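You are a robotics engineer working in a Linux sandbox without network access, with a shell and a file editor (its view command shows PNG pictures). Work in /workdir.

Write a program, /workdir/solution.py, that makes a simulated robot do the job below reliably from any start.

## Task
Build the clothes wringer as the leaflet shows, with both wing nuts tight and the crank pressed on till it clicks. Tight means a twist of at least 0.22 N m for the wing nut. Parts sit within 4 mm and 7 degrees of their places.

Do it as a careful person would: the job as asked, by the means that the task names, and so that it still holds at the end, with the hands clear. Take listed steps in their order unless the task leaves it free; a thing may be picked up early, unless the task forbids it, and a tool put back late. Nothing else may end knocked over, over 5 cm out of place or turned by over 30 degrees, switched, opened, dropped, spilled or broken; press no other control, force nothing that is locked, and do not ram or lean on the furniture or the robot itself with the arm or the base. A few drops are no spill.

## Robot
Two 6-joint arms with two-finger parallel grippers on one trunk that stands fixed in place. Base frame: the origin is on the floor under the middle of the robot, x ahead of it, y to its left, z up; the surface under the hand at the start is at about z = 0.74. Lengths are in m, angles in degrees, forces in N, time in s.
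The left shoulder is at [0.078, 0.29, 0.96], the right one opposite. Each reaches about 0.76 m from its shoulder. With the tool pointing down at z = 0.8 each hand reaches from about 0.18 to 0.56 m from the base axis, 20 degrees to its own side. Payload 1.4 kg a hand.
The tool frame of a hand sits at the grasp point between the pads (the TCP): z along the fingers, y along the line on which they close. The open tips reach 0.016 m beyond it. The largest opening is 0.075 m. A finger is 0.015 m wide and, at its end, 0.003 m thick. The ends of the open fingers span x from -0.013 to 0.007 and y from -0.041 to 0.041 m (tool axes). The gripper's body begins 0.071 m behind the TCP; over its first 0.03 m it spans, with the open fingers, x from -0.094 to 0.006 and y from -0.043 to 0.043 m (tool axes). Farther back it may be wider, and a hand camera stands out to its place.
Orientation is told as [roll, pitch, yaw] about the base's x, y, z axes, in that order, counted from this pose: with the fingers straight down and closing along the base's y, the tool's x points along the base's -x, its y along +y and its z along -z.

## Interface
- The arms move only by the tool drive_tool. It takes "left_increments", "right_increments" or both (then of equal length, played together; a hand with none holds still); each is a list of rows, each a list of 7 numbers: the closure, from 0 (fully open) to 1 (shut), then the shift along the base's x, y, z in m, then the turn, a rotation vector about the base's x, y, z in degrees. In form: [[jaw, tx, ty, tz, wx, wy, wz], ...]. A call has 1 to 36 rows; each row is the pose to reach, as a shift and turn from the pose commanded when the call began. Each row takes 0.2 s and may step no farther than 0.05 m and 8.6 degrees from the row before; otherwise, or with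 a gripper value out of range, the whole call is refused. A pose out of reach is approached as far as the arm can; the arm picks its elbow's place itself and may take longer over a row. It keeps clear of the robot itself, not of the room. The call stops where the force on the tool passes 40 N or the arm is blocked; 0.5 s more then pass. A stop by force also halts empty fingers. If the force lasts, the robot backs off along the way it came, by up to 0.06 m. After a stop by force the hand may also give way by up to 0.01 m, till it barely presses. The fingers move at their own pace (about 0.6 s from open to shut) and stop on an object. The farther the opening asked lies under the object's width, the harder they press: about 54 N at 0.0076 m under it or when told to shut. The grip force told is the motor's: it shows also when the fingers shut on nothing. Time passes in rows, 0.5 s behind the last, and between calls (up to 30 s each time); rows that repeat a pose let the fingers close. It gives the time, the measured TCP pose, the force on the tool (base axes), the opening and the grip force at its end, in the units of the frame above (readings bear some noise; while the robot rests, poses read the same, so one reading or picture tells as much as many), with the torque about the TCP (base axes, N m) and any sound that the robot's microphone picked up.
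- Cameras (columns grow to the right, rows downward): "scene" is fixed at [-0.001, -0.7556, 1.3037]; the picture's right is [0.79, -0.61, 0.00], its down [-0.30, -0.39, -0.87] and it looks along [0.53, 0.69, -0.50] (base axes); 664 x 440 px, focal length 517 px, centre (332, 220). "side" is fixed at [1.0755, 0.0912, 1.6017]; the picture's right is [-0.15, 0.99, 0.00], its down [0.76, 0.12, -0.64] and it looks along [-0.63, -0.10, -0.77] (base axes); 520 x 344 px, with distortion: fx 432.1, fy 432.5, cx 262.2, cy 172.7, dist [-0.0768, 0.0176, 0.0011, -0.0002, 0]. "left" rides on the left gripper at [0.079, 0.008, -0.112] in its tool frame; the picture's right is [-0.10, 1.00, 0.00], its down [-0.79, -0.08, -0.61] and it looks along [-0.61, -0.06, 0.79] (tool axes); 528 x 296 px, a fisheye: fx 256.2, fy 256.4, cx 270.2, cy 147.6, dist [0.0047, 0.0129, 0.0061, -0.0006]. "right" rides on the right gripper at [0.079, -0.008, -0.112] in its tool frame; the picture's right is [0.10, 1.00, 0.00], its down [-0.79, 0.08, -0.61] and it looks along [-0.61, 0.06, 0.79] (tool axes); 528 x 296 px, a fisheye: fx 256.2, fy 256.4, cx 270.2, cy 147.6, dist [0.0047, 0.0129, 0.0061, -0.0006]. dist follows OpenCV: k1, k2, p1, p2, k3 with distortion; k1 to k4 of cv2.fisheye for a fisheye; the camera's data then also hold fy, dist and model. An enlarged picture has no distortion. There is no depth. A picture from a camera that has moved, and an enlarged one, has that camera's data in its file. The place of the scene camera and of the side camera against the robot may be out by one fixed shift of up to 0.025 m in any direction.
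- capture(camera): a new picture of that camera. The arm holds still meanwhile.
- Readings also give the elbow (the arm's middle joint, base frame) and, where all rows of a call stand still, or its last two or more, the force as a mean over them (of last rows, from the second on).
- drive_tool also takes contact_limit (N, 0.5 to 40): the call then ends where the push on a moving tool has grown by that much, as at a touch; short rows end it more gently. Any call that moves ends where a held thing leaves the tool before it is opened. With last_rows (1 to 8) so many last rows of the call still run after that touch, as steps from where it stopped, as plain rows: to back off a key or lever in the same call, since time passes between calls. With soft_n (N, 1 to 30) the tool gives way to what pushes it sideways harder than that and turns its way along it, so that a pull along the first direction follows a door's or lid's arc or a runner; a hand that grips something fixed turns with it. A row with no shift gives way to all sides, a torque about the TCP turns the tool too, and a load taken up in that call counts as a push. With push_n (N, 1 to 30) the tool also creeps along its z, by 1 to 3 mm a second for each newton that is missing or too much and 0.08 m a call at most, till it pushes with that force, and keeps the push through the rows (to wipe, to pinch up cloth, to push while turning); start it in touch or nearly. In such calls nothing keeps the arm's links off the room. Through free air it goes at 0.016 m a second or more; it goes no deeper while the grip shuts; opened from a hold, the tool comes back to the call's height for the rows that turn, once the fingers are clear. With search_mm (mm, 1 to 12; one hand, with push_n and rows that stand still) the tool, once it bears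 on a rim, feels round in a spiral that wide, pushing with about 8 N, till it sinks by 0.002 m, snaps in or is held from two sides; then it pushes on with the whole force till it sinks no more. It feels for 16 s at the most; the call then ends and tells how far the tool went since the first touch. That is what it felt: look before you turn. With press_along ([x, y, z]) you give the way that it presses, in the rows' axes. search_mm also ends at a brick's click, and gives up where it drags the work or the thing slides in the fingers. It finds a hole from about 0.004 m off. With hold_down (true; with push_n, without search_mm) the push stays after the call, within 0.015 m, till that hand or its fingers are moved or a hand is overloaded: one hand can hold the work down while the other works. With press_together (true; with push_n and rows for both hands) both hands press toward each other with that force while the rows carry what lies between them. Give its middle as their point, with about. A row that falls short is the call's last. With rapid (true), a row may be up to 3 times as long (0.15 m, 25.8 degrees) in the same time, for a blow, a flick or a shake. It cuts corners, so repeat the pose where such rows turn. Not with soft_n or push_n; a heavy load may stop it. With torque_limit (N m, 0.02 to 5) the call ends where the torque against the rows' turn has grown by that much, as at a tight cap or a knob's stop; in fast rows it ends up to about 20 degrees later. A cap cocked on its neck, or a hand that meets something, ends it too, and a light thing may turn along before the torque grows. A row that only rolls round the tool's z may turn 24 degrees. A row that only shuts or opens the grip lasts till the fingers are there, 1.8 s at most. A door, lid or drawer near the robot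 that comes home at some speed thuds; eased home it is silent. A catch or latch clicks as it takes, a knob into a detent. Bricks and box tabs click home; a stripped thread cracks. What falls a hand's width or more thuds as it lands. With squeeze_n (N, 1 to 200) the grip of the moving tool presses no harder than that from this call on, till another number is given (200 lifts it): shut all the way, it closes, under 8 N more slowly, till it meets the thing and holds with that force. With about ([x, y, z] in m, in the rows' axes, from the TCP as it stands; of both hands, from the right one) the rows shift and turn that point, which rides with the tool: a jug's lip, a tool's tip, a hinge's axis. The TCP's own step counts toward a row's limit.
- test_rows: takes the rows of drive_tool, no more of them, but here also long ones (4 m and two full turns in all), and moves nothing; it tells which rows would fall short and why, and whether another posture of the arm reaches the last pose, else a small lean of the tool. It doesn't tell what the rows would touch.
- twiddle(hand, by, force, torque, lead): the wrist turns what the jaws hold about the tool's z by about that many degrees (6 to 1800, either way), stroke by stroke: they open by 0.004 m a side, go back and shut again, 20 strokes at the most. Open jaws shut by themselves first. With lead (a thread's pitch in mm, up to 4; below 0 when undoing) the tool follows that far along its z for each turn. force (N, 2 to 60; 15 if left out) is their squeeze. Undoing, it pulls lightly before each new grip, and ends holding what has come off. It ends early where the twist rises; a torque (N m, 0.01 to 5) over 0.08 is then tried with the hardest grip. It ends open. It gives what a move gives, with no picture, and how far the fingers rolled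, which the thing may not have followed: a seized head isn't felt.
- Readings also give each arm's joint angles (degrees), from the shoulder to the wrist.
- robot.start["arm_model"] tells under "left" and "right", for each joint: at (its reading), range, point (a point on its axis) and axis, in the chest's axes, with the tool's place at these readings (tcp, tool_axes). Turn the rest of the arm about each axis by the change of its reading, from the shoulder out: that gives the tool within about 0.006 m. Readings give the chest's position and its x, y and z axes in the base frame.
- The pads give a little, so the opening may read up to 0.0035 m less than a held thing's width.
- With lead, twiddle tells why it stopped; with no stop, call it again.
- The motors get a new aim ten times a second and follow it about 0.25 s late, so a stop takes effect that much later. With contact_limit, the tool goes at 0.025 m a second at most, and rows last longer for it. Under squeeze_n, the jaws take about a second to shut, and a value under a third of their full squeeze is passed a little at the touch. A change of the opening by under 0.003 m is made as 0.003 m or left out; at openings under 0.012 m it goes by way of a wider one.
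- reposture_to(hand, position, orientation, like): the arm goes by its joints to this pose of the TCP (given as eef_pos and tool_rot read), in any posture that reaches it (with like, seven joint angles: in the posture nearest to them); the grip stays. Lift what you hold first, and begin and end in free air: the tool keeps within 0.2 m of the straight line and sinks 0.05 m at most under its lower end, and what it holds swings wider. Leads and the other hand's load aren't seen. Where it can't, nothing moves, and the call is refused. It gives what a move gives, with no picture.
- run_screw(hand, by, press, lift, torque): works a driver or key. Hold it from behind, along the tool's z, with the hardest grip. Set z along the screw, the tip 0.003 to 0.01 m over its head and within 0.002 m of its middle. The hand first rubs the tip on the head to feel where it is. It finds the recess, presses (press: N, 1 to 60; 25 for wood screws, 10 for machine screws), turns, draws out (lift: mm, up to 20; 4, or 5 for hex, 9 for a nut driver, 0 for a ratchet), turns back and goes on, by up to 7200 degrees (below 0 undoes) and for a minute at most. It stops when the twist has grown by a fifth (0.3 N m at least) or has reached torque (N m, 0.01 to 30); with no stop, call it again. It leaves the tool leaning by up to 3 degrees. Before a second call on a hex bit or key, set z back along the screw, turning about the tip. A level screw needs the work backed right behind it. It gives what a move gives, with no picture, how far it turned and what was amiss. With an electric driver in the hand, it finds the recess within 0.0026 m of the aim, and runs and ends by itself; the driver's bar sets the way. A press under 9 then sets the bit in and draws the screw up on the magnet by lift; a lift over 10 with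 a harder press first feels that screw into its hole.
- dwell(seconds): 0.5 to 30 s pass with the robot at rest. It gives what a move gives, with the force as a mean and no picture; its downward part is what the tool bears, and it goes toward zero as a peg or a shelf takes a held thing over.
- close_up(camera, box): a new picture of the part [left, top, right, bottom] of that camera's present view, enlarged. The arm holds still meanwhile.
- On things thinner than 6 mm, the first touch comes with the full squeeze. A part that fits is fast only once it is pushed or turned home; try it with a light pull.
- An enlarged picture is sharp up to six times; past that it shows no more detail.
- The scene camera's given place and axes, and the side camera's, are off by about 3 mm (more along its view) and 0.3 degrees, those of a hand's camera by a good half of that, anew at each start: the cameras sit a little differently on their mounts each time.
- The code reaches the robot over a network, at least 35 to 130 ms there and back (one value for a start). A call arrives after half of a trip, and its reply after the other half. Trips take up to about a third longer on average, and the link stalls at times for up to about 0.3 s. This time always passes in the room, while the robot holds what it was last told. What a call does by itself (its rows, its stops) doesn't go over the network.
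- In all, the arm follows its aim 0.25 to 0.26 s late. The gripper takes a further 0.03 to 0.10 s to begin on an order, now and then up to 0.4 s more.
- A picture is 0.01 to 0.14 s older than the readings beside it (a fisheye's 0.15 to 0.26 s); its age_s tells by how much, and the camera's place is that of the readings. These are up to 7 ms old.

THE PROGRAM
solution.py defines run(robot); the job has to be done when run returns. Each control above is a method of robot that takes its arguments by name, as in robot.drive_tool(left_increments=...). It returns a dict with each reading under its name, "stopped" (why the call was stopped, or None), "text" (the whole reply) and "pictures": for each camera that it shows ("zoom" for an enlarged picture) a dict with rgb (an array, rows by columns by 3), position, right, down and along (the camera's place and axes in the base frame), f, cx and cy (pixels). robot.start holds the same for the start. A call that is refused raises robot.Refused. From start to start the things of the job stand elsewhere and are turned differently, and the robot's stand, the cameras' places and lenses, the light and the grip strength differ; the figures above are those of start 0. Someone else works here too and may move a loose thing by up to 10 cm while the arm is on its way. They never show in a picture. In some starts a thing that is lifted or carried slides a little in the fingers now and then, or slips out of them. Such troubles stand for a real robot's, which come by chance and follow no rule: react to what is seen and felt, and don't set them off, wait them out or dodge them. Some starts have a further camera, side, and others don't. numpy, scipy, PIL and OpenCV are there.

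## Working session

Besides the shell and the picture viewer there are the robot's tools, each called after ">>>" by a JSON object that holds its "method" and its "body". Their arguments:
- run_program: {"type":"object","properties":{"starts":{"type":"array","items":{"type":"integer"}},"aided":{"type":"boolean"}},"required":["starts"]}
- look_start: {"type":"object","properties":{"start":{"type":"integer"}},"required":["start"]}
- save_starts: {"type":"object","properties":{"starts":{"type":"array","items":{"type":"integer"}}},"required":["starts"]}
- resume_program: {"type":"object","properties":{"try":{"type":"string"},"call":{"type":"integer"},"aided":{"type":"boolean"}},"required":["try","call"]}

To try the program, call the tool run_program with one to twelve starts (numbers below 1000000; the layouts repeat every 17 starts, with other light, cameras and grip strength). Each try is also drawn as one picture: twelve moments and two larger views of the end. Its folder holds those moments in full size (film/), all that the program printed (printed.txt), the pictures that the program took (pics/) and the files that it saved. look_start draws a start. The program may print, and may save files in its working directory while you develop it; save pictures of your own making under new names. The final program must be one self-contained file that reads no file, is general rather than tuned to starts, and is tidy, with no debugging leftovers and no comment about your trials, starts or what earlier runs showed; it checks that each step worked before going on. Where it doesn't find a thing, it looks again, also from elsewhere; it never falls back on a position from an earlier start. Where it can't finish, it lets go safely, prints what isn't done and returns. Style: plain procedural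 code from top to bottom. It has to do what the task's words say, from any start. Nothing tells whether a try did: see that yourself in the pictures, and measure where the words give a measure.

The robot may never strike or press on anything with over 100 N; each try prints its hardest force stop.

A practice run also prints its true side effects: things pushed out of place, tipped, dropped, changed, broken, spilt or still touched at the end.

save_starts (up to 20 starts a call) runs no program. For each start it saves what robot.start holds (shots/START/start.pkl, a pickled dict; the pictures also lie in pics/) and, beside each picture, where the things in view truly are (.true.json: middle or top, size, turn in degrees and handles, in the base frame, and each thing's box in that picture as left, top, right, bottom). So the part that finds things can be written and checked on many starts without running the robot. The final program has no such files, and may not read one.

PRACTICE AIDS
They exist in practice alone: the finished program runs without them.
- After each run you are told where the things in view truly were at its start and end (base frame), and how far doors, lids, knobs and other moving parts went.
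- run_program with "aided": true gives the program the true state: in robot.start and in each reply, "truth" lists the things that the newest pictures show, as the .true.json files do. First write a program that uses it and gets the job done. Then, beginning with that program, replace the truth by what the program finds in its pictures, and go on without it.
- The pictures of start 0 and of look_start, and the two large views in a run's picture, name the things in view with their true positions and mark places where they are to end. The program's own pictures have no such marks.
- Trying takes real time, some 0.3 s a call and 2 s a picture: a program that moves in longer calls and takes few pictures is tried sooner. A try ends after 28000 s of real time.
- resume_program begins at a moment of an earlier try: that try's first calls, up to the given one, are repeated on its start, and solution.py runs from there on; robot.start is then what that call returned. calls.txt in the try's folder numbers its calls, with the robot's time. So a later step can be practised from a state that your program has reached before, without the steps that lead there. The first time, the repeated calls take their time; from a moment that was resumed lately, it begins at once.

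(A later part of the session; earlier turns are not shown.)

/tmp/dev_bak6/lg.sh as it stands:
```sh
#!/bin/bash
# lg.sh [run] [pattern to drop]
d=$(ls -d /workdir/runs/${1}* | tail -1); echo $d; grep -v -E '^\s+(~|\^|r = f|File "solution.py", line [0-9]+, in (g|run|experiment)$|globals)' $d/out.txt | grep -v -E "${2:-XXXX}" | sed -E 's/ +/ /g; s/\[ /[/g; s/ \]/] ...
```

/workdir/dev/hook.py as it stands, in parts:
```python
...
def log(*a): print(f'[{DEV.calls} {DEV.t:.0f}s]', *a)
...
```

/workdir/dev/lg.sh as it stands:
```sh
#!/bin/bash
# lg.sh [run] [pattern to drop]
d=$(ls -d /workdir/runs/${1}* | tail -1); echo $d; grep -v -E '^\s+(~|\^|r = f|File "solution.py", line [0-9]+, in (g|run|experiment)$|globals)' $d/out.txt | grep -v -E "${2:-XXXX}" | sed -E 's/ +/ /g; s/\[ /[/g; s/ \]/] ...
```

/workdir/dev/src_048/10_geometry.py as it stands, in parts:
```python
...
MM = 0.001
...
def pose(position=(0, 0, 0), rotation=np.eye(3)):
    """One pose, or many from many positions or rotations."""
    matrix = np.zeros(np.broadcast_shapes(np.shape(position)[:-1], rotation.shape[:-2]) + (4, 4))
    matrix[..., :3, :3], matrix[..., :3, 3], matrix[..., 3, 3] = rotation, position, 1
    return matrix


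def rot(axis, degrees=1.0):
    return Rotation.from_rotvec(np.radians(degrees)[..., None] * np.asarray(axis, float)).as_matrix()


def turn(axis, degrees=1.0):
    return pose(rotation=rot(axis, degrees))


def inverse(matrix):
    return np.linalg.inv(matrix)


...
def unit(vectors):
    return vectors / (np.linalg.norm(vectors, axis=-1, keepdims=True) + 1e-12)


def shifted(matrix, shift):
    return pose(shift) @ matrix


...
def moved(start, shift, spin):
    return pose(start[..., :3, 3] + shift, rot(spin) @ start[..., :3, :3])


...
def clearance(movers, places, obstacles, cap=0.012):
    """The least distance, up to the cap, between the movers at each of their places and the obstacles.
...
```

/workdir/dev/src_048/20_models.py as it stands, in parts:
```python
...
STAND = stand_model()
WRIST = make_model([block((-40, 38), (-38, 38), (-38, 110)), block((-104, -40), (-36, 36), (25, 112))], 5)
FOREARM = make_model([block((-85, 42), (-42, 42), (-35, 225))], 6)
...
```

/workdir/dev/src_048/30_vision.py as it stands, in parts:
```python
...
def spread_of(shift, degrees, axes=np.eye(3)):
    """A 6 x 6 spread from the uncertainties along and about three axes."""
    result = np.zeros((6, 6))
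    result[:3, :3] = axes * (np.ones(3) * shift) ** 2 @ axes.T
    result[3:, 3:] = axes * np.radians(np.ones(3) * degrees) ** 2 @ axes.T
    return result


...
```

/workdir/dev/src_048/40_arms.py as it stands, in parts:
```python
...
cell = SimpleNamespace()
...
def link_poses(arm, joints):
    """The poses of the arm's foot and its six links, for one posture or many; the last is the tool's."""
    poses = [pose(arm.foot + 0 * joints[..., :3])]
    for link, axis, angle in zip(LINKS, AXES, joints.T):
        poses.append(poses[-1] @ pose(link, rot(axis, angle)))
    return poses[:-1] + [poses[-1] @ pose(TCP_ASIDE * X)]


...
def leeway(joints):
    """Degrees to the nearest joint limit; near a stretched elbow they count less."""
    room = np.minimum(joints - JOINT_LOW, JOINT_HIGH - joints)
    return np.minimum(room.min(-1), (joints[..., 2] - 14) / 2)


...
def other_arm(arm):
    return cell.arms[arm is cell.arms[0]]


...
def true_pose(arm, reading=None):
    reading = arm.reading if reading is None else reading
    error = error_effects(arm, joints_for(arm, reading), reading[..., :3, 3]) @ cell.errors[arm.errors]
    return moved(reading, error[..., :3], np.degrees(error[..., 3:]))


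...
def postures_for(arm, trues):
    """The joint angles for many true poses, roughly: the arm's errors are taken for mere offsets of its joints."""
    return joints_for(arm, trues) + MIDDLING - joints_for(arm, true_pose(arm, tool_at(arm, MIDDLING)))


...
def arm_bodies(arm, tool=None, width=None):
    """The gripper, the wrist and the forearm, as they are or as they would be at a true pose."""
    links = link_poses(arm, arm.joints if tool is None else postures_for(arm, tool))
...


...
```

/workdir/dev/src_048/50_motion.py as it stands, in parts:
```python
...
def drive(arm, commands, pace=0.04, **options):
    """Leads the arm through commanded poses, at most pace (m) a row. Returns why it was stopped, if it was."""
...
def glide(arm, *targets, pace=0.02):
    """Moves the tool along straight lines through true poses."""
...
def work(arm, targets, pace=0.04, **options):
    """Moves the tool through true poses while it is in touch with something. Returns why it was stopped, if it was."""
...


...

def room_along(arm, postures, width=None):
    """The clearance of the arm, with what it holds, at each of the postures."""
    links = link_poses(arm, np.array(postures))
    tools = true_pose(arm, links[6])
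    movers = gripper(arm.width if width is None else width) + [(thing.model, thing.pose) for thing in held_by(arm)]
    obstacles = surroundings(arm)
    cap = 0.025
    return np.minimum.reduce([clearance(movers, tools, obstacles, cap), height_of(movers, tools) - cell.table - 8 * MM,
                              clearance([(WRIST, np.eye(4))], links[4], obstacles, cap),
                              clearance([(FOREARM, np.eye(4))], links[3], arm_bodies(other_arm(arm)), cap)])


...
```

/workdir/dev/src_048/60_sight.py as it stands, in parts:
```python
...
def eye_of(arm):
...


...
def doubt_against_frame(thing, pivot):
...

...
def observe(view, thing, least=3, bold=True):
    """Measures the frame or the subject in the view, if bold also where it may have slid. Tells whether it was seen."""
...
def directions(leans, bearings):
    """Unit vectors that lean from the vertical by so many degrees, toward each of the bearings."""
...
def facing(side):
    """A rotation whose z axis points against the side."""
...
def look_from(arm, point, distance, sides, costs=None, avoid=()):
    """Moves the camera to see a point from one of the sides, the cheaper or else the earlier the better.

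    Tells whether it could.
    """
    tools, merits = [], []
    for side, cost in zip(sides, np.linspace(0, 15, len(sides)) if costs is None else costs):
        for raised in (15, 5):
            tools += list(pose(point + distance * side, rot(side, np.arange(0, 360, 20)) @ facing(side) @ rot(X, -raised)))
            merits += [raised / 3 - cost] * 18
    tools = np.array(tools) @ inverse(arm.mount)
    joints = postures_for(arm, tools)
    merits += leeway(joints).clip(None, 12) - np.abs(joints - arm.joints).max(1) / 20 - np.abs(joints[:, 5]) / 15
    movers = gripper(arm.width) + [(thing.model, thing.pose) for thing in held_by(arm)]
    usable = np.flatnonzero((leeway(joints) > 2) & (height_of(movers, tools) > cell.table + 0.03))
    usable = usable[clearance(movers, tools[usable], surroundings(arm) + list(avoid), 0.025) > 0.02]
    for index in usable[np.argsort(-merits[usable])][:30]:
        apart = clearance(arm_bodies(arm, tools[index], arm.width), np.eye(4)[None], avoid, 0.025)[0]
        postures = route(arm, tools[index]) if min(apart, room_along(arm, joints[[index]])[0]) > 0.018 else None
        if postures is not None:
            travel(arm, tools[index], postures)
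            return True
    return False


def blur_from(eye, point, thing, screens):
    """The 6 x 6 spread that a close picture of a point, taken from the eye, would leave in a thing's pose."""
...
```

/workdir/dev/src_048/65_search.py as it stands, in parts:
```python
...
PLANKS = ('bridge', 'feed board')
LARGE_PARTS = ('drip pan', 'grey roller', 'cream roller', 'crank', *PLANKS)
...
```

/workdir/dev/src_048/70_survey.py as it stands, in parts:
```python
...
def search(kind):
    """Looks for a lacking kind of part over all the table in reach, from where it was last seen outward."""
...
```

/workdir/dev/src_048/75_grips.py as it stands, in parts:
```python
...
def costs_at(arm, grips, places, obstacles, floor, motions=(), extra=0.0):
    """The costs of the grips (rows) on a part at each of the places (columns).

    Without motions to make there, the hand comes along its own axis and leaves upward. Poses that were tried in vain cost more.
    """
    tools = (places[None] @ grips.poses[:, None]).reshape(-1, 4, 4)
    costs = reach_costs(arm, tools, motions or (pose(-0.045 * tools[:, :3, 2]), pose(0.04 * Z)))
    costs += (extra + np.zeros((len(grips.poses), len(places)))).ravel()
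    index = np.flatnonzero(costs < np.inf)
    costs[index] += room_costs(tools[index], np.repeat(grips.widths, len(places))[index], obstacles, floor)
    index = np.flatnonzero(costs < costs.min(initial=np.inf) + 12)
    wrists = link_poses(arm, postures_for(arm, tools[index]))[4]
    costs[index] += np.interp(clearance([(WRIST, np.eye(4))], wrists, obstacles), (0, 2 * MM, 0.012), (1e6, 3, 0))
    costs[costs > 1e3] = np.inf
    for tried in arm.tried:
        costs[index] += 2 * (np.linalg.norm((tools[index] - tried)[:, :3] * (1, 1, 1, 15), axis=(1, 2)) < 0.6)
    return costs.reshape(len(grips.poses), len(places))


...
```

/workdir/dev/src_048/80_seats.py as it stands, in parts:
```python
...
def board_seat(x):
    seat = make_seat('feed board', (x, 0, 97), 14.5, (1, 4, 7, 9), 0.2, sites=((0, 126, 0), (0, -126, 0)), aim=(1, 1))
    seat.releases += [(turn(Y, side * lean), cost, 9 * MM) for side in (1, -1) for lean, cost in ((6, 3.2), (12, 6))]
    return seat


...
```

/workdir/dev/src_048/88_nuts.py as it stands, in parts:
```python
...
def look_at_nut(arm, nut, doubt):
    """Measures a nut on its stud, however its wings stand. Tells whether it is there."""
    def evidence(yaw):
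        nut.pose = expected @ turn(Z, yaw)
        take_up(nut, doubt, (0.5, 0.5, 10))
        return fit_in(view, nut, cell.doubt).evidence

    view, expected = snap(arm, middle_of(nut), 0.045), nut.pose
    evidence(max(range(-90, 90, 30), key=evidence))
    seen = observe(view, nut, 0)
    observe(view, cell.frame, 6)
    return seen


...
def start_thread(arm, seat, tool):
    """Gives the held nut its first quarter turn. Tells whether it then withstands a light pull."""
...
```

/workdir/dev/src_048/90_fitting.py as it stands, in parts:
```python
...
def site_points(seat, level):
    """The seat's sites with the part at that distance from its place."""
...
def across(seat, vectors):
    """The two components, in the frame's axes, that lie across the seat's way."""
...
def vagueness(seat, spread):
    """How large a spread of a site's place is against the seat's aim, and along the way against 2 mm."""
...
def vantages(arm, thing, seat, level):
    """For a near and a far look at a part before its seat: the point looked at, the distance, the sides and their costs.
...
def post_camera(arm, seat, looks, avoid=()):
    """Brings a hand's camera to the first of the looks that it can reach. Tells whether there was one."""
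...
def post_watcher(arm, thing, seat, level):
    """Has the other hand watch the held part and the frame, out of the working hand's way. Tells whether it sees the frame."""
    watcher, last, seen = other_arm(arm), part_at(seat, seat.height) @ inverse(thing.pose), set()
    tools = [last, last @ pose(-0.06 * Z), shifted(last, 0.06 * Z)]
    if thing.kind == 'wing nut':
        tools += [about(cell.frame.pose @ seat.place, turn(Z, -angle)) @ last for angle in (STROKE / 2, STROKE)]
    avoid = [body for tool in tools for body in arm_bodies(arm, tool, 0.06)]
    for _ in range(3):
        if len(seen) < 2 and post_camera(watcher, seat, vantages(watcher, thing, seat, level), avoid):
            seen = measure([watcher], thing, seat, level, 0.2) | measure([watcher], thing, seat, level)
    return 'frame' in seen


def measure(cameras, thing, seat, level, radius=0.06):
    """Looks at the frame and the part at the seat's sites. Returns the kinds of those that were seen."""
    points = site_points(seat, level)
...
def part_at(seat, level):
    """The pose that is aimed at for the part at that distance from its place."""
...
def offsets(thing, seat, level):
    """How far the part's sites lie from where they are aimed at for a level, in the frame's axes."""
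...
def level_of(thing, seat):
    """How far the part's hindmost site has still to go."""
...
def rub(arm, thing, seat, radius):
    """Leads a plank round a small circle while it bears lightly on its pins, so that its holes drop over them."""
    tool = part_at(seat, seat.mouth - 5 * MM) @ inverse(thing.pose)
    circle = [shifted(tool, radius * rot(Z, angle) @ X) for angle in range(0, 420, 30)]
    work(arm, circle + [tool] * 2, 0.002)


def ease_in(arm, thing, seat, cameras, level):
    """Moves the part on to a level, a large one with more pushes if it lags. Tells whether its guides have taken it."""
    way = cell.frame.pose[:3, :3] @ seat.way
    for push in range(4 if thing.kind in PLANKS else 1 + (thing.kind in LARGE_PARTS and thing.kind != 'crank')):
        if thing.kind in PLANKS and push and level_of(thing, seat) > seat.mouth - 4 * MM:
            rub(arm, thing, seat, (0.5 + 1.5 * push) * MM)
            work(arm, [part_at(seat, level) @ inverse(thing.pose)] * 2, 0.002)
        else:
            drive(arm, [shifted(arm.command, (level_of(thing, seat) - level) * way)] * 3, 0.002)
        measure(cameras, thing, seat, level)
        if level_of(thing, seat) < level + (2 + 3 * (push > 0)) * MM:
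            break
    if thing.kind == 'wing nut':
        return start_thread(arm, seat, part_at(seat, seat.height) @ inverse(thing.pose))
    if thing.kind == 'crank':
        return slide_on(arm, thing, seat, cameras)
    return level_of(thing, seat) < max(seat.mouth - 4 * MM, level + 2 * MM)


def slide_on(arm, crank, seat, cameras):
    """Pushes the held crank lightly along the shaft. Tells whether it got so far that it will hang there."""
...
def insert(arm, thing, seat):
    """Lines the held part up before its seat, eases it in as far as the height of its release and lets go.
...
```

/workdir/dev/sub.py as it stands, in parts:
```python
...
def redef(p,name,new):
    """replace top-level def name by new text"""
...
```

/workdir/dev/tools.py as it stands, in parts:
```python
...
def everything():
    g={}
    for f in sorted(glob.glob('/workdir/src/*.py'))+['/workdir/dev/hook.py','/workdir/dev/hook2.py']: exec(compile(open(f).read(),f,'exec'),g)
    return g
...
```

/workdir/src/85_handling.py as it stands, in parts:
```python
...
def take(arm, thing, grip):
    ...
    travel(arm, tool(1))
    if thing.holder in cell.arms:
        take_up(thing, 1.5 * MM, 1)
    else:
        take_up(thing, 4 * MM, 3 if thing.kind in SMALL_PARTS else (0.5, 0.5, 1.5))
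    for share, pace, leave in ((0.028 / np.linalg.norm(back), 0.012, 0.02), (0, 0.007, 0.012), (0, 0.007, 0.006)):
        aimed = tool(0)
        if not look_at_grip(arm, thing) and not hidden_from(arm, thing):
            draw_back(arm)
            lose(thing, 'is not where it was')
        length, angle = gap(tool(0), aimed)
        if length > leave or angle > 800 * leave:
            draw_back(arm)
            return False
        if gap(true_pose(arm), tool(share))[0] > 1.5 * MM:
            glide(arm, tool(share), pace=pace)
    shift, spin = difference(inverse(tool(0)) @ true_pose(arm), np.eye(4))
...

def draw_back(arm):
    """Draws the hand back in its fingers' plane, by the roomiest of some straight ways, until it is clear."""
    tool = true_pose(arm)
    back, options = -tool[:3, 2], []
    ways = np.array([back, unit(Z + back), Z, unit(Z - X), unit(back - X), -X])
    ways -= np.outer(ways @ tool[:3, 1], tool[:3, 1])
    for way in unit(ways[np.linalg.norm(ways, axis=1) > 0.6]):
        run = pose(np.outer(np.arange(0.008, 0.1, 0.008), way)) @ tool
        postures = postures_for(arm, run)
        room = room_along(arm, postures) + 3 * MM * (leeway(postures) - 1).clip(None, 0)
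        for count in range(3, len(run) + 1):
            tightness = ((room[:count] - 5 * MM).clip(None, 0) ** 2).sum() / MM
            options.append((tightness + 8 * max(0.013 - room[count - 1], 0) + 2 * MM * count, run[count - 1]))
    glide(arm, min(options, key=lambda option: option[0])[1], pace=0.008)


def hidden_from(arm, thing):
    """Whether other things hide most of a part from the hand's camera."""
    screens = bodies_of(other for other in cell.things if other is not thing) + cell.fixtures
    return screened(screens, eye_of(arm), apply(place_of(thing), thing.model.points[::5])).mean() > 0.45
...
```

```bash
cd /workdir && sed -n 1,110p src/10_geometry.py; grep -n "look_from\|vantages\|post_camera" src/*.py dev/*.py | grep -v "^dev/src_" | cut -c1-170
```

```text
"""Builds the clothes wringer of the leaflet with both arms.

Every part has a solid model. The models are fitted to the edges in the cameras' pictures, which gives the
poses of the parts and, from the frame, the true poses of the hands. Grips are chosen by reach and clearance.
Lengths are in m (the models' drawings in mm), angles in degrees, poses are 4 x 4 matrices in the base frame.
"""
from functools import cache
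from types import SimpleNamespace

import cv2
import numpy as np
from scipy.ndimage import minimum_filter1d
from scipy.spatial import ConvexHull
from scipy.spatial.transform import Rotation

MM = 0.001
X, Y, Z = np.eye(3)


# ---------------------------------------------------------------- poses

def pose(position=(0, 0, 0), rotation=np.eye(3)):
    """One pose, or many from many positions or rotations."""
    matrix = np.zeros(np.broadcast_shapes(np.shape(position)[:-1], rotation.shape[:-2]) + (4, 4))
    matrix[..., :3, :3], matrix[..., :3, 3], matrix[..., 3, 3] = rotation, position, 1
    return matrix


def rot(axis, degrees=1.0):
    return Rotation.from_rotvec(np.radians(degrees)[..., None] * np.asarray(axis, float)).as_matrix()


def turn(axis, degrees=1.0):
    return pose(rotation=rot(axis, degrees))


def inverse(matrix):
    return np.linalg.inv(matrix)


def apply(matrix, points):
    """Carries a point or a list of points by a pose, or a list of points by each of many poses."""
    shift = matrix[:3, 3] if matrix.ndim == 2 else matrix[:, None, :3, 3]
    return np.asarray(points) @ np.swapaxes(matrix[..., :3, :3], -1, -2) + shift


def unit(vectors):
    return vectors / (np.linalg.norm(vectors, axis=-1, keepdims=True) + 1e-12)


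def shifted(matrix, shift):
    return pose(shift) @ matrix


def difference(target, start):
    """The shift and the rotation vector (degrees) that lead from start to target, in base axes."""
    spin = Rotation.from_matrix(target[:3, :3] @ start[:3, :3].T).as_rotvec(degrees=True)
    return target[:3, 3] - start[:3, 3], spin


def moved(start, shift, spin):
    return pose(start[..., :3, 3] + shift, rot(spin) @ start[..., :3, :3])


def about(place, motion):
    """A motion given in the axes of a pose, as a motion in the base frame."""
    return place @ motion @ inverse(place)


def gap(first, second):
    shift, spin = difference(first, second)
    return np.linalg.norm(shift), np.linalg.norm(spin)


def blend(start, target, share):
    shift, spin = difference(target, start)
    return moved(start, share * shift, share * spin)


# ---------------------------------------------------------------- solid models

def prism(outline, low, high, axis=2):
    """Corners of a convex outline drawn out along an axis."""
    return np.array([np.insert(np.array(point, float), axis, end) for point in outline for end in (low, high)])


def block(x, y, z):
    return np.array([(a, b, c) for a in x for b in y for c in z], float)


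def lathe(profile, centre=(0, 0), axis=2, sides=20):
    """Corners of a convex turned shape; the profile lists (place along the axis, radius)."""
    angles = np.arange(sides) * 2 * np.pi / sides
    return np.array([np.insert(centre + radius * np.array([np.cos(a), np.sin(a)]), axis, place)
                     for place, radius in profile for a in angles])


def depth_in(planes, points):
    """How far points lie outside a convex solid (negative inside)."""
    return (points @ planes[:, :3].T + planes[:, 3]).max(axis=-1)


def make_model(shapes, spacing=1.5, marks=(), above=-np.inf):
    """A union of convex shapes with points sampled on their edges above a height. Marks add edges but no matter."""
    hulls = [ConvexHull(shape * MM) for shape in list(shapes) + list(marks)]
    solids = [np.unique(np.round(np.vstack([hull.equations, np.c_[np.eye(3), -hull.max_bound], np.c_[-np.eye(3), hull.min_bound]]), 6), axis=0)
              for hull in hulls[:len(shapes)]]
    rows = []
    for index, hull in enumerate(hulls):
        samples = []
src/60_sight.py:144:def look_from(arm, point, distance, sides, costs=None, avoid=()):
src/70_survey.py:19:    return look_from(arm, middle, 0.36, directions(leans, bearings)) and observe(snap(arm, middle, 0.17), cell.frame, 25)
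src/70_survey.py:45:            if look_from(arm, in_frame(0, 0, 0.09), 0.42, directions((45, 55, 35), 180 - arm.side * (bearing + np.array([0, -15, 15])))):
src/70_survey.py:78:    if not look_from(arm, point, distance, directions(leans, 180 - arm.side * (bearing + np.array([0, -20, 20, -45, 45, 80])))):
src/89_crank.py:19:        if look_from(arm, tip, 0.2, directions(leans, bearings)):
src/90_fitting.py:26:def vantages(arm, thing, seat, level):
src/90_fitting.py:44:def post_camera(arm, seat, looks, avoid=()):
src/90_fitting.py:46:    posted = any(look_from(arm, *look, avoid) for look in looks)
src/90_fitting.py:59:        if len(seen) < 2 and post_camera(watcher, seat, vantages(watcher, thing, seat, level), avoid):
src/90_fitting.py:239:        looks = list(vantages(arm, thing, seat, 0))
src/90_fitting.py:241:        if post_camera(arm, seat, looks):
dev/hook2.py:29:    _wrap('post_camera',None,lambda r,arm,*a:log(' post',arm.name[0],r,inF(eye_of(arm))))
dev/x1.py:7:            ok=look_from(arm,P,d,directions(leans,180-arm.side*np.array([10,-10,30,50,80])));log('look',ok,arm.joints)
dev/x3.py:7:            ok=look_from(arm,P,d,directions(leans,180-arm.side*(b+np.array([0,-20,20,-40,40]))));log('look',ok,arm.joints)
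```

```bash
cd /workdir && dev/lg.sh 048_start59 | awk -F'[][ ]' '$2>=60 && $2<=97' | cut -c1-150; ls dev; sed -n '/def more_hooks/,$p' dev/*.py | head -60
```

```text
[60 129s] fit l frame 0.63 n82 x1 e17 [-0.4 -0. -0.1] [0.2 0.1 -0.1]
[60 129s] fit l drip pan 0.87 n144 x1 e64 [0.2 0.6 0.4] [-0. 0. 0.2]
[60 129s] M rl L1 [-3.6 1. 33.4] [-0.4 -20.5 0.1] v [0.5 0.3] F [0. -1. -1.]
[62 132s] fit r frame 0.67 n87 x1 e22 [-0.3 0.2 -0.1] [0.5 0.1 0.1]
[62 132s] fit r drip pan 0.66 n44 x0 e10 [-0.1 -0. -0.1] [-0. -0.2 -0.1]
[63 132s] fit l frame 0.64 n82 x0 e18 [-0.1 -0.2 0.2] [0.1 0.1 -0.2]
[63 132s] fit l drip pan 0.86 n139 x2 e61 [0.4 0.4 0.8] [0. -0. 0.2]
[63 132s] M rl L1 [-1.3 2.5 33.5] [-0. -21.1 -0.] v [0.5 0.3] F [1. -0. -0.]
[65 138s] settle r [-0.5 -0.3 3.9] [0.3 -0.1 -0.1]
[66 138s] fit r frame 0.72 n115 x3 e33 [0.4 0.2 0.6] [-0.2 0.1 -0.1]
[66 138s] fit r drip pan 0.63 n52 x0 e11 [-0.2 0.1 0.1] [0.2 0.2 -0.1]
[67 138s] fit l frame 0.66 n80 x0 e19 [-0. 0.1 0.3] [0.2 0. -0.1]
[67 138s] fit l drip pan 0.87 n144 x1 e65 [-0.2 0.4 0.5] [0. 0.1 0.4]
[67 138s] M rl L9 [-5. -1.8 42.6] [0.3 -20. -0.2] v [0.8 0.5] F [-1. -0. -1.]
[69 142s] fit r frame 0.68 n84 x2 e21 [-0.3 0.6 -0.4] [0. 0.2 0.1]
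[69 142s] fit r drip pan 0.67 n42 x0 e10 [-0. -0. -0.3] [-0. -0.2 -0.2]
[70 142s] fit l frame 0.63 n81 x1 e17 [-0.3 0.2 -0.1] [0.2 0.1 -0.1]
[70 142s] fit l drip pan 0.87 n137 x1 e61 [0.2 0.7 0.4] [-0. 0.1 0.3]
[70 142s] M rl L1 [-2.7 -0.1 33.4] [0.6 -20.6 -0.2] v [0.7 0.4] F [1. 0. -1.]
[72 145s] fit r frame 0.69 n84 x1 e23 [0.2 -0.1 -0.2] [0. 0.2 0.]
[72 145s] fit r drip pan 0.69 n41 x0 e11 [0.1 0. -0.1] [-0. -0.1 -0.1]
[73 145s] fit l frame 0.64 n81 x1 e17 [-0.4 -0.2 -0.5] [0.2 0. -0.1]
[73 145s] fit l drip pan 0.85 n136 x1 e58 [0.3 0.7 0.4] [-0. 0. 0.2]
[73 145s] M rl L1 [-1.3 0.6 32.3] [0.8 -20.9 -0.2] v [0.6 0.3] F [-1. -1. 0.]
[75 151s] settle r [-1.1 0.7 3.7] [-0.1 0. 0.2]
[76 151s] fit r frame 0.72 n113 x2 e34 [0.2 -0.1 0.7] [-0.2 0.1 0.]
[76 151s] fit r drip pan 0.65 n48 x0 e11 [-0. 0.5 -0.1] [0.3 -0.4 -0.5]
[77 151s] fit l frame 0.65 n78 x0 e18 [-0.2 0.2 0.] [0.2 0. -0.1]
[77 151s] fit l drip pan 0.86 n140 x1 e61 [0.1 0.6 0.1] [0.1 0.4 0.4]
[77 151s] M rl L9 [-5.1 2.9 41.5] [-0.1 -20. 0.3] v [0.7 0.5] F [0. 1. -1.]
[78 155s] settle r [-0.2 -1.2 0.7] [-0.3 -0.1 -0.2]
[79 155s] fit r frame 0.67 n113 x1 e28 [0. -0.2 0.3] [-0.3 0.1 0.1]
[79 155s] fit r drip pan 0.64 n55 x0 e12 [0.1 0. -0.2] [-0. -0.2 -0.1]
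[80 155s] fit l frame 0.64 n79 x0 e17 [-0.1 0.2 0.1] [0.2 0. -0.1]
[80 155s] fit l drip pan 0.86 n139 x0 e61 [0.1 0.3 0.2] [0. 0.2 0.3]
[80 155s] M rl L9 [-3.7 0.2 39.] [-0.3 -20. -0.1] v [0.7 0.4] F [-0. -1. 0.]
[82 159s] fit r frame 0.70 n86 x2 e23 [0.1 -0.1 -0.5] [0.4 0.5 0.1]
[82 159s] fit r drip pan 0.67 n44 x1 e11 [-0.2 0. -0.3] [-0. -0.2 -0.2]
[83 159s] fit l frame 0.64 n78 x0 e17 [-0.2 0.2 -0.] [0.2 0. -0.1]
[83 159s] fit l drip pan 0.86 n136 x1 e60 [0.3 0.6 0.6] [-0. 0. 0.2]
[83 159s] M rl L1 [-2.4 1.9 33.3] [0. -20.4 -0.1] v [0.6 0.3] F [0. -1. -0.]
[85 161s] fit r frame 0.67 n84 x1 e21 [-0.2 0.3 -0.] [0.1 0.2 -0.]
[85 161s] fit r drip pan 0.66 n44 x0 e11 [-0. -0. -0.1] [-0. -0.1 -0.1]
[86 161s] fit l frame 0.66 n78 x0 e18 [-0.2 0.1 -0.] [0.2 0.1 -0.1]
[86 161s] fit l drip pan 0.87 n136 x1 e60 [0.3 0.7 0.3] [-0.1 0. 0.3]
[86 161s] M rl L1 [-0.9 2.5 32.4] [0.3 -20.8 -0.2] v [0.5 0.3] F [0. 1. -1.]
[89 166s] fit r frame 0.63 n152 x11 e29 [2.2 -1.7 0.7] [-0.2 0.2 -0.4]
[89 166s] fit r drip pan 0.84 n61 x11 e22 [-4.4 1.6 4.8] [1.9 0.3 1.]
[90 166s] fit l frame 0.72 n83 x0 e25 [-0.2 -0.1 -0.1] [0.1 0. -0.1]
[90 166s] fit l drip pan 0.90 n148 x6 e69 [0.3 -0.9 1.5] [0.2 -0.7 -0.2]
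[90 166s] M rl L0 [-2.5 1.9 15.7] [1.9 -0. 0.5] v [0.6 0.4] F 
[90 166s] sits False [[-3.3, 1.5, 6.3], [-1.8, 1.6, 0.1]]
[93 182s] post l True [-235.1 49.4 240.3]
[94 182s] fit l frame 0.73 n137 x1 e42 [1.9 1.3 0.5] [-0. -0.1 0.4]
[95 182s] fit l frame 0.71 n110 x6 e30 [-0.4 0.3 -1.4] [0.3 0.2 -0.3]
[95 182s] fit l drip pan 0.89 n212 x5 e97 [-1.1 3.1 1.] [0.8 0. -0.5]
[95 182s] M l L0 [-0.5 3. 13.] [0.8 0. -0.5] v [0.7 0.6] F 
[95 182s] sits True [[0.3, 3.4, 1.8], [-1.3, 3.4, -0.8]]
[95 182s] ended at [-0.5 3. 13.] [0. -1.24 179.51]
[95 182s] == CK drip pan wall 934 cpu 148
[95 182s] TAKE l bottom bearing [-132.7 31.3 15.6] w27 tilt50 yaw-0 [-11. 0. 18.]
arm_err.py
arm_fit.py
armerr.pkl
build.py
cal_big.py
cal_board.py
cal_frame.py
cal_frame2.py
cal_pan.py
cal_small.py
cal_spring.py
cal_spring2.py
dims.py
dims2.py
dry.sh
e1.py
e2.py
e3.py
e4.py
e5.py
ex.py
fake.py
fake2.py
fing.py
fing2.py
fk.py
frameP.pkl
hook.py
hook2.py
ins.py
kin.py
kin_.py
lg.sh
ov.py
play.py
prune.py
se.py
sheet.py
sl.py
src_046
src_048
src_pre047
ss.py
st.py
stat.py
sub.py
sv.py
t1.py
t10.py
t11.py
t12.py
t13.py
t14.py
t15.py
t16.py
t17.py
t18.py
t19.py
t2.py
t20.py
t3.py
t4.py
t5.py
t6.py
t7.py
t8.py
t9.py
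tools.py
tri.py
x1.py
x2.py
x3.py
x4.py
x5.py
x6.py
x7.py
x8.py
def more_hooks():
    _wrap('take',lambda arm,thing,grip:log('TAKE',arm.name[0],thing.kind,inF(middle_of(thing)),f'w{grip.widths[0]*1e3:.0f}',say(place_of(thing)@grip.poses[0]),mm(apply(grip.poses[0],PAD_SPOT))),
          lambda r,arm,thing,grip:log(' took',f'{arm.width*1e3:.1f}',vs_truth(thing),rel(inverse(thing.pose),grip.poses[0])) if r else log(' REPLAN'))
    _wrap('set_down',lambda arm,thing,place:log('SETDOWN',inF(place),say(place@inverse(thing.pose))))
    _wrap('pass_on',lambda arm,thing,place,grip:log('PASS',mm(place[:3,3]),difference(place,np.eye(4))[1],say(place@inverse(thing.pose))))
    _wrap('insert',lambda arm,thing,seat:log('INSERT',arm.name[0],thing.kind,mm(seat.place[:3,3]),f'h{seat.height*1e3:.0f}',say(cell.frame.pose@seat.goal@inverse(thing.pose))),
          lambda r,arm,thing,seat,*a:log(' ended at',mm(thing.pose[:3,3]),difference(thing.pose,np.eye(4))[1]))
    _wrap('measure',None,lambda r,cams,thing,seat,level,*a:cams and log(' M',''.join(c.name[0] for c in cams),'' if thing.kind in r else 'UNSEEN','' if 'frame' in r else 'NOFRAME',f'L{level*1e3:.0f}',inF(place_of(thing)),tilt_of(thing,seat),'v',np.round([vagueness(seat,doubt_against_frame(thing,p)) for p in site_points(seat,level)],1),vs_truth(thing),'F',np.round(thing.holder.force) if thing.holder in cell.arms else ''))
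    _wrap('survey',None,lambda r:(log('survey lacks',[k for k in SMALL_PARTS+LARGE_PARTS+('parts board',) if lacking(k)]),checkpoint('survey')))
    _wrap('fill',None,lambda r,seat:checkpoint(seat.kind))
    _wrap('swing',None,lambda r,arm,nut,h,**k:arm.opening==0 and log('  swing',round(h),round(heading_of(arm),1),mm(arm.width),arm.force,arm.torque))
    _wrap('stroke',lambda arm,nut,end:log(' STROKE',mm(nut.pose[:3,3]),round(yaw_of(place_of(nut))),rel(true_pose(arm),swing_pose(nut,heading_of(arm))),round(heading_of(arm))))
    _wrap('sits',None,lambda r,seat,cams:log(' sits',r,mm(offsets(seat.part,seat,0)).tolist()))
    _wrap('push',None,lambda r,arm,f:log('  push',arm.name[0],np.round(np.linalg.norm(f)),inF(apply(true_pose(arm),FINGERTIPS)),arm.force))
    _wrap('touch',None,lambda r,arm,*a:log('TOUCH',arm.name[0],say(true_pose(arm)),inF(apply(true_pose(arm),FINGERTIPS))))
    _wrap('search',lambda k:lacking(k) and log('SEARCH',k))
    _wrap('rub',lambda arm,thing,seat,r:log(' RUB',mm(r)))
    _wrap('post_camera',None,lambda r,arm,*a:log(' post',arm.name[0],r,inF(eye_of(arm))))
    for name in ('recover','put_away','find_shaft'): _wrap(name,lambda *a,name=name:log(name.upper()))
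    _wrap('drive',None,_driven)
    _wrap('route',None,lambda r,arm,goal,worst=0:r is None and worst>1000 and dump(dict(cell=vars(cell),goal=goal,arm=arm),('st' if os.path.isdir('st') else '/tmp')+f'/noway{DEV.calls:04d}.pkl'))
    _wrap('start_thread',None,lambda r,arm,*a:log(' caught',r,arm.force,arm.torque))
def _driven(r,arm,commands,*a,**k):
    if os.path.isdir('st') and not r:
        caller=[f.name for f in traceback.extract_stack(limit=7) if f.name in('settle','follow')]
        if caller and len(commands)>2:
            with open('sag.txt','a') as h: print(caller[-1],arm.side,sum(t.borne for t in held_by(arm)),*np.round(np.r_[arm.joints,joints_for(arm,arm.command),arm.play,arm.sag],3),file=h)
# ins.py KIND RUN : one line per insertion
import sys,glob,re
for f in sorted(glob.glob(f'/workdir/runs/{sys.argv[2]}*/out.txt')):
    cur=None;take=''
    for l in open(f):
        l=re.sub(r' +',' ',l).replace('[ ','[').replace(' ]',']')
        if 'TAKE' in l: take=l.split('] ',1)[1].split(' w')[1].strip()
        if 'INSERT' in l and sys.argv[1] in l: cur=dict(h=l.split('] ',1)[1].replace('INSERT ','').replace(sys.argv[1],'').strip(),s=0,r=0,M=[],p=[])
        elif cur:
            if ' settle' in l: cur['s']+=1
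            if 'RUB' in l: cur['r']+=1
            if ' post ' in l: cur['p'].append(l.split('True')[-1].strip())
            if ' M ' in l and ' L0 ' not in l: cur['M'].append(l)
            if 'sits' in l or re.match('[a-z]',l):
                m=re.search(r'L\d+ (\[.*?\]) (\[.*?\]) v (\[.*?\])',cur['M'][-1]) if cur['M'] else None
                print(f.split('/')[-2][9:],cur['h'],'| w'+re.sub(r'tilt.*?\[','[',take),f"s{cur['s']} r{cur['r']} p{len(cur['p'])}",*(m.groups() if m else ()),l.split('sits')[-1].strip()[:5]);cur=None
import numpy as np
from scipy.spatial.transform import Rotation as Rot
DOWN=np.diag([-1.,1.,-1.])
def rpy(r): return Rot.from_euler('xyz',r,degrees=True).as_matrix()@DOWN
def T(p=(0,0,0),R=np.eye(3)):
    M=np.eye(4);M[:3,:3]=R;M[:3,3]=p;return M
def rv(v): return Rot.from_rotvec(np.radians(v)).as_matrix()
LIM=np.array([[-148,173],[-88,118],[2,175],[-88,88],[2,178],[-118,118.]])
def ik(hand,M):
    s=1 if hand=='left' else -1
    R=M[:3,:3];P=M[:3,3]-0.044*R[:,0]-0.1665*R[:,2]-np.array([0.06,0.3*s,0.96])
    az=np.arctan2(P[1],P[0]);u=np.array([np.cos(az),np.sin(az),0]);n=np.array([-u[1],u[0],0])
    z=R[:,2];lat=np.arcsin(np.clip(z@n,-1,1));pit=np.arctan2(z@u,z[2])
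    pit=pit%(2*np.pi)
    w=np.array([P@u-0.02-0.0738*np.sin(pit),P[2]-0.0738*np.cos(pit)])
    a,b=0.264,0.2524;d=np.linalg.norm(w)
    c=(d*d-a*a-b*b)/(2*a*b)
```

```bash
cd /workdir && python3 dev/ins.py "drip pan" 048; python3 dev/ins.py "drip pan" 046; for d in runs/048_* runs/046_*; do echo -n "$d "; awk '/CK drip pan/{exit} /sits/{print}' $d/out.txt | tr '\n' ' ' | cut -c1-200; echo; done; grep -n "drip pan" src/20_models.py; sed -n '/^def drip/,/^$/p' src/20_models.py; sed -n '/^def frame/,/^$/p' src/20_models.py
```

```text
54 r  [0. 0. 12.5] h1 tilt45 yaw66 | w1 [-49.6 -60. 16.] s2 r0 p1 [-3.6 0.4 31.2] [0.1 -19.7 0.1] [0.3 0.3] True 
55 r  [0. 0. 12.5] h1 tilt20 yaw91 | w1 [49.6 40. 16.] s2 r0 p1 [0. 0.6 14.9] [0.1 -0.3 0.2] [0.6 0.3] True 
57 r  [0. 0. 12.5] h1 tilt38 yaw80 | w1 [-49.6 -60. 16.] s2 r0 p1 [-1. -0.4 23.1] [-0.1 -9.8 0.1] [0.3 0.3] True 
58 r  [0. 0. 12.5] h1 tilt50 yaw89 | w1 [49.6 -60. 16.] s1 r0 p1 [-0.6 -0.8 14.9] [0. 0.4 0.3] [0.3 0.7] True 
59 r  [0. 0. 12.5] h1 tilt37 yaw62 | w1 [49.6 60. 16.] s5 r0 p1 [-0.9 2.5 32.4] [0.3 -20.8 -0.2] [0.5 0.3] False
62 r  [0. 0. 12.5] h1 tilt44 yaw70 | w1 [-49.6 -60. 16.] s2 r0 p1 [-1.8 1.1 30.1] [-0.1 -19.9 -0.1] [0.3 0.3] True 
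64 r  [0. 0. 12.5] h1 tilt40 yaw78 | w1 [-49.6 -60. 16.] s2 r0 p1 [-1.5 -0.5 23.7] [-0.2 -10.1 -0.] [0.3 0.3] True 
65 l  [0. 0. 12.5] h1 tilt11 yaw-86 | w1 [49.6 60. 16.] s2 r0 p1 [-0.4 0.1 14.2] [0.1 -0.1 0.3] [0.3 0.5] True 
67 r  [0. 0. 12.5] h1 tilt55 yaw66 | w1 [-49.6 -60. 16.] s1 r0 p1 [-6.4 0.1 39.2] [-0.3 -29.8 0.2] [0.4 0.4] True 
68 r  [0. 0. 12.5] h1 tilt50 yaw90 | w1 [49.6 -60. 16.] s3 r0 p1 [0.9 -0.1 13.8] [-0.4 -0.3 0.2] [0.3 0.4] True 
73 r  [0. 0. 12.5] h1 tilt42 yaw80 | w1 [-49.6 -60. 16.] s2 r0 p1 [-1.1 0.8 21.9] [0.2 -10.2 0.2] [0.3 0.3] True 
77 r  [0. 0. 12.5] h1 tilt20 yaw88 | w1 [-49.6 40. 16.] s2 r0 p1 [0.7 0.8 14.7] [0.1 -0.6 0.1] [0.5 0.3] True 
runs/048_start54 [65 131s]  sits True [[-1.2, -0.4, 0.2], [-0.6, -0.4, 1.8]] 

runs/048_start55 [64 137s]  sits True [[-1.7, 0.2, 0.7], [1.3, 0.2, 2.1]] 

runs/048_start57 [65 136s]  sits True [[-0.7, -0.2, 0.1], [0.0, -0.2, -0.4]] 

runs/048_start58 [63 134s]  sits True [[-0.9, 0.9, 0.3], [-1.6, 0.9, 1.4]] 

runs/048_start59 [90 166s]  sits False [[-3.3, 1.5, 6.3], [-1.8, 1.6, 0.1]] [95 182s]  sits True [[0.3, 3.4, 1.8], [-1.3, 3.4, -0.8]] 

runs/048_start62 [64 136s]  sits True [[-0.4, 0.5, -0.3], [-0.1, 0.5, 1.7]] 

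runs/048_start64 [64 133s]  sits True [[-1.2, 0.9, -0.2], [-1.3, 0.9, -0.5]] 

runs/048_start65 [88 197s]  sits True [[1.7, 0.6, -1.7], [2.7, 0.6, -0.8]] 

runs/048_start67 [66 147s]  sits True [[0.2, 0.3, -0.5], [-1.5, 0.3, 1.4]] 

runs/048_start68 [85 159s]  sits True [[-1.9, 0.9, 0.0], [-1.1, 0.9, 1.3]] 

runs/048_start73 [71 144s]  sits True [[-1.2, 0.3, 0.0], [-0.2, 0.3, 0.0]] 

runs/048_start77 [68 141s]  sits True [[2.0, 1.0, 0.4], [-0.6, 1.0, -0.0]] 

runs/046_* 
142:WEIGHTS = {'grey roller': 4.6, 'cream roller': 4.5, 'bridge': 1.1, 'feed board': 0.6, 'drip pan': 1.25, 'crank': 0.55}
144:    'drip pan': pan_model(),
def frame_model():
    """Origin under the middle of the base, x away from the robot, the rollers along y."""
    shapes = [block((-74.2, 74.2), (-149.5, 149.5), (1, 11.6))]
    for side in (1, -1):
        cheek = (side * 117.2, side * 134.7)
        shapes.append(prism([(-65.5, 11.6), (65.5, 11.6), (27.4, 69.3), (-27.4, 69.3)], *cheek, axis=1))
        shapes.append(block((side * 53, side * 56), (-60.5, 60.5), (11.6, 15.6)))
        shapes.append(block((-29, 29), (side * 103, side * 106), (11.6, 15.6)))
        for way in (1, -1):
            shapes.append(block((way * 14.35, way * 27), cheek, (69.3, 184.7)))
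            shapes.append(prism([(way * 27, 66.3), (way * 27, 96.9), (way * 74.8, 96.9), (way * 74.8, 89.3)], *cheek, axis=1))
            shapes.append(lathe([(96.9, 2.9), (108.5, 2.9), (111.5, 1.8)], (way * 56.5, side * 126), sides=14))
            stud = [(184.7, 2.9), (205, 2.9), (205.8, 2.3)] if side != way else [(184.7, 2.9), (193.3, 2.9), (196.3, 1.8)]
            shapes.append(lathe(stud, (way * 20.7, side * 126), sides=14))
    return make_model(shapes)
awk: fatal: cannot open file `runs/046_*/out.txt' for reading: No such file or directory
```

```bash
cd /workdir && cat > /tmp/e1.py <<'EOF'
import sys; sys.path.insert(0,'/workdir/dev'); from sub import *
sub('50',("""                              clearance([(FOREARM, np.eye(4))], links[3], arm_bodies(other_arm(arm)), cap)])""",
"""                              clearance([(FOREARM, np.eye(4))], links[3], arm_bodies(other_arm(arm)), cap),
                              room_over_stand(links)])"""),
("""def room_along(arm, postures, width=None):""",
'''def room_over_stand(links):
    """The forearm's clearance from the robot's own platform, whose model is drawn a little large."""
    return clearance([(FOREARM, np.eye(4))], links[3], [(STAND, np.eye(4))], 0.02) + 5 * MM


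def room_along(arm, postures, width=None):'''))
sub('75',("""    wrists = link_poses(arm, postures_for(arm, tools[index]))[4]
    costs[index] += np.interp(clearance([(WRIST, np.eye(4))], wrists, obstacles), (0, 2 * MM, 0.012), (1e6, 3, 0))
""","""    links = link_poses(arm, postures_for(arm, tools[index]))
    room = np.minimum(clearance([(WRIST, np.eye(4))], links[4], obstacles), room_over_stand(links) - MM)
    costs[index] += np.interp(room, (0, 2 * MM, 0.012), (1e6, 3, 0))
"""))
redef('85','draw_back','''def draw_back(arm):
    """Draws the hand back in its fingers' plane, by the roomiest of some straight ways, until it is clear.

    The wrist may rise on the way, where the robot's platform is behind it.
    """
    tool = true_pose(arm)
    back, options, steps = -tool[:3, 2], [], np.arange(1, 13)
    ways = np.array([back, unit(Z + back), Z, unit(Z - X), unit(back - X), -X])
    ways -= np.outer(ways @ tool[:3, 1], tool[:3, 1])
    for way in unit(ways[np.linalg.norm(ways, axis=1) > 0.6]):
        for rising in (0, 1.2, 2.5):
            run = moved(tool, np.outer(0.008 * steps, way), np.outer(rising * steps, np.cross(back, Z)))
            postures = postures_for(arm, run)
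            room = room_along(arm, postures) + 3 * MM * (leeway(postures) - 1).clip(None, 0)
            for count in steps[2:]:
                tightness = ((room[:count] - 5 * MM).clip(None, 0) ** 2).sum() / MM
                options.append((tightness + 8 * max(0.013 - room[count - 1], 0) + 2 * MM * count + 0.015 * rising, run[count - 1]))
    glide(arm, min(options, key=lambda option: option[0])[1], pace=0.008)
''')
sub('60',('''    """Moves the camera to see a point from one of the sides, the cheaper or else the earlier the better.

    Tells whether it could.
    """
    tools, merits = [], []
    for side, cost in zip(sides, np.linspace(0, 15, len(sides)) if costs is None else costs):
        for raised in (15, 5):
            tools += list(pose(point + distance * side, rot(side, np.arange(0, 360, 20)) @ facing(side) @ rot(X, -raised)))
''','''    """Moves the camera to see a point from one of the sides, the cheaper or else the earlier the better.

    The distance may differ from side to side. Tells whether the camera got there.
    """
    tools, merits = [], []
    eyes = point + np.reshape(distance, (-1, 1)) * sides
    for side, eye, cost in zip(sides, eyes, np.linspace(0, 15, len(sides)) if costs is None else costs):
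        for raised in (15, 5):
            tools += list(pose(eye, rot(side, np.arange(0, 360, 20)) @ facing(side) @ rot(X, -raised)))
'''),("""    for index in usable[np.argsort(-merits[usable])][:30]:""","""    for index in usable[np.argsort(-merits[usable])][:30 + len(sides) // 3]:"""))
redef('90','vantages','''def vantages(arm, thing, seat, level):
    """For near and far looks at a part before its seat: the point looked at, the distances, the sides and their costs.

    A look costs the more, the less it would tell of how the part lies to its seat, and if it has been tried.
    """
    points, screens = site_points(seat, level), arm_bodies(other_arm(arm))
    sides = np.array(2 * directions((22, 40, 60, 78), 180 - arm.side * np.arange(-60, 121, 15)))
    far = np.arange(len(sides)) >= len(sides) / 2
    distances = 0.22 + 0.07 * far + 0.4 * np.ptp(points[:, 1])
    eyes = points.mean(0) + distances[:, None] * sides
    costs = sum((10 * (np.linalg.norm(eyes - eye, axis=1) < 0.12) for eye in seat.eyes), 3.0 * far)
    for point in points:
        belief = inverse(doubt_against_frame(thing, point) + spread_of(0.7 * MM, 0.3))
        for number, eye in enumerate(eyes):
            blur = sum(blur_from(eye, point, body, screens) for body in (cell.frame, thing))
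            costs[number] += 25 * np.log(vagueness(seat, inverse(belief + inverse(blur)))) / len(points)
    return points.mean(0), distances, sides, costs
''')
redef('90','post_camera','''def post_camera(arm, seat, looks, avoid=()):
    """Brings a hand's camera to the best of the looks that it can reach. Tells whether there was one."""
    posted = look_from(arm, *looks, avoid)
    seat.eyes += [eye_of(arm)] * posted
    return posted
''')
sub('90',("""    for _ in range(3):
        if len(seen) < 2 and post_camera(watcher, seat, vantages(watcher, thing, seat, level), avoid):
            seen = measure([watcher], thing, seat, level, 0.2) | measure([watcher], thing, seat, level)
    return 'frame' in seen
""","""    for _ in range(3):
        if not post_camera(watcher, seat, vantages(watcher, thing, seat, level), avoid):
            break
        seen = measure([watcher], thing, seat, level, 0.2) | measure([watcher], thing, seat, level)
        if len(seen) == 2 and all(vagueness(seat, doubt_against_frame(thing, point)) < 1.15 for point in site_points(seat, level)):
            break
    return 'frame' in seen
"""),
("looks = list(vantages(arm, thing, seat, 0))","looks = vantages(arm, thing, seat, 0)"),
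("""    tool = part_at(seat, seat.mouth - 5 * MM) @ inverse(thing.pose)
""","""    tool = part_at(seat, min(seat.mouth - 5 * MM, level_of(thing, seat) - 4 * MM)) @ inverse(thing.pose)
"""))
redef('90','ease_in','''def ease_in(arm, thing, seat, cameras, level):
    """Moves the part on to a level, a large one with more pushes if it lags. Tells whether its guides have taken it."""
    way, taken = cell.frame.pose[:3, :3] @ seat.way, max(seat.mouth - 4 * MM, level + 2 * MM)
    for push in range(4 if thing.kind in PLANKS else 1 + (thing.kind in LARGE_PARTS and thing.kind != 'crank')):
        if thing.kind in PLANKS and push and level_of(thing, seat) > seat.mouth - 4 * MM:
            rub(arm, thing, seat, (0.5 + 1.5 * push) * MM)
            work(arm, [part_at(seat, level) @ inverse(thing.pose)] * 2, 0.002)
        else:
            drive(arm, [shifted(arm.command, (level_of(thing, seat) - level) * way)] * 3, 0.002)
        measure(cameras, thing, seat, level)
        if level_of(thing, seat) < min(taken, level + (2 + 3 * (push > 0)) * MM):
            break
    if thing.kind == 'drip pan':
        return level_of(thing, seat) < seat.mouth and (np.abs(across(seat, offsets(thing, seat, level).mean(0))) < seat.aim).all()
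    if thing.kind == 'wing nut':
        return start_thread(arm, seat, part_at(seat, seat.height) @ inverse(thing.pose))
    if thing.kind == 'crank':
        return slide_on(arm, thing, seat, cameras)
    return level_of(thing, seat) < taken
''')
sub('88',("    observe(view, cell.frame, 6)\n    return seen","    observe(view, cell.frame, 6, bold=False)\n    return seen"))
sub('80',("""    seat.releases += [(turn(Y, side * lean), cost, 9 * MM) for side in (1, -1) for lean, cost in ((6, 3.2), (12, 6))]""",
"""    seat.releases += [(turn(Y, side * lean), cost, height * MM) for side in (1, -1)
                      for lean, height, cost in ((6, 4, 2.5), (6, 7, 3.5), (6, 9, 5), (12, 7, 7.5), (12, 9, 10))]"""))
EOF
python3 /tmp/e1.py; grep -h " M " runs/048_*/out.txt | grep -v " L0 " | awk '{for(i=1;i<=NF;i++) if($i=="v") print}' | wc -l
python3 - <<'EOF'
import re,glob,collections
R=collections.defaultdict(list)
for f in sorted(glob.glob('/workdir/runs/048_*/out.txt')):
    kind=None;state=0;last=None
    for l in open(f):
        l=re.sub(r' +',' ',l).replace('[ ','[').replace(' ]',']')
        m=re.search(r'INSERT . (.*?) \[',l)
        if m: kind=m[1];state=1
        elif state==1 and ' post ' in l: state=2
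        elif state==2 and ' M ' in l: last=l
        elif state==2 and ' settle' in l:
            v=max(map(float,re.search(r' v \[(.*?)\]',last)[1].split()));R[kind].append(v);state=0
for k,v in R.items(): print(k,sorted(v))
EOF
```

```text
1406
drip pan [0.5, 0.5, 0.5, 0.5, 0.5, 0.5, 0.6, 0.7, 0.7, 0.8, 0.8, 0.9]
bottom bearing [0.7, 0.7, 0.7, 0.7, 0.7, 0.8, 0.8, 0.8, 0.8, 0.8, 0.8, 0.8, 0.8, 0.8, 0.8, 0.9, 0.9, 0.9, 0.9, 0.9, 0.9, 0.9, 1.0, 1.3]
grey roller [0.6, 0.6, 0.7, 1.0, 1.0, 1.0, 1.0, 1.1, 1.1, 1.1, 1.2, 1.2]
tall bearing [0.7, 0.7, 0.7, 0.8, 0.8, 0.8, 0.8, 0.8, 0.8, 0.8, 0.8, 0.8, 0.8, 0.8, 0.8, 0.8, 0.8, 0.8, 0.8, 0.8, 0.8, 0.8, 0.9, 0.9]
cream roller [0.3, 0.3, 0.3, 0.3, 0.3, 0.3, 0.4, 0.7, 0.8, 0.8, 0.8, 1.1]
pinned bearing [0.6, 0.7, 0.7, 0.7, 0.7, 0.7, 0.7, 0.7, 0.7, 0.7, 0.7, 0.7, 0.7, 0.7, 0.7, 0.8, 0.8, 0.8, 0.8, 0.8, 0.8, 0.8, 0.8, 0.8, 0.8, 0.8]
spring [0.4, 0.4, 0.4, 0.4, 0.4, 0.4, 0.4, 0.4, 0.4, 0.4, 0.5, 0.5, 0.5, 0.5, 0.5, 0.5, 0.5, 0.5, 0.5, 0.5, 0.6, 0.6, 0.8, 0.8]
bridge [0.9, 0.9, 1.0, 1.0, 1.0, 1.0, 1.4, 1.5, 1.6, 1.7, 1.7, 1.9]
wing nut [0.8, 0.8, 0.8, 0.8, 0.9, 0.9, 0.9, 0.9, 0.9, 0.9, 0.9, 0.9, 0.9, 1.0, 1.0, 1.0, 1.0, 1.0, 1.1, 1.4, 1.5, 2.1, 2.1, 2.2]
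feed board [0.5, 0.5, 0.6, 0.6, 0.6, 0.6, 0.7, 0.7, 0.7, 0.9, 0.9, 0.9, 1.0, 1.0, 1.1, 1.2, 1.2, 1.3, 1.3, 1.3, 1.4, 1.4, 1.5, 2.3]
crank [0.6, 0.6, 0.7, 0.7, 0.7, 0.7, 0.7, 0.8, 0.8, 0.9]
```

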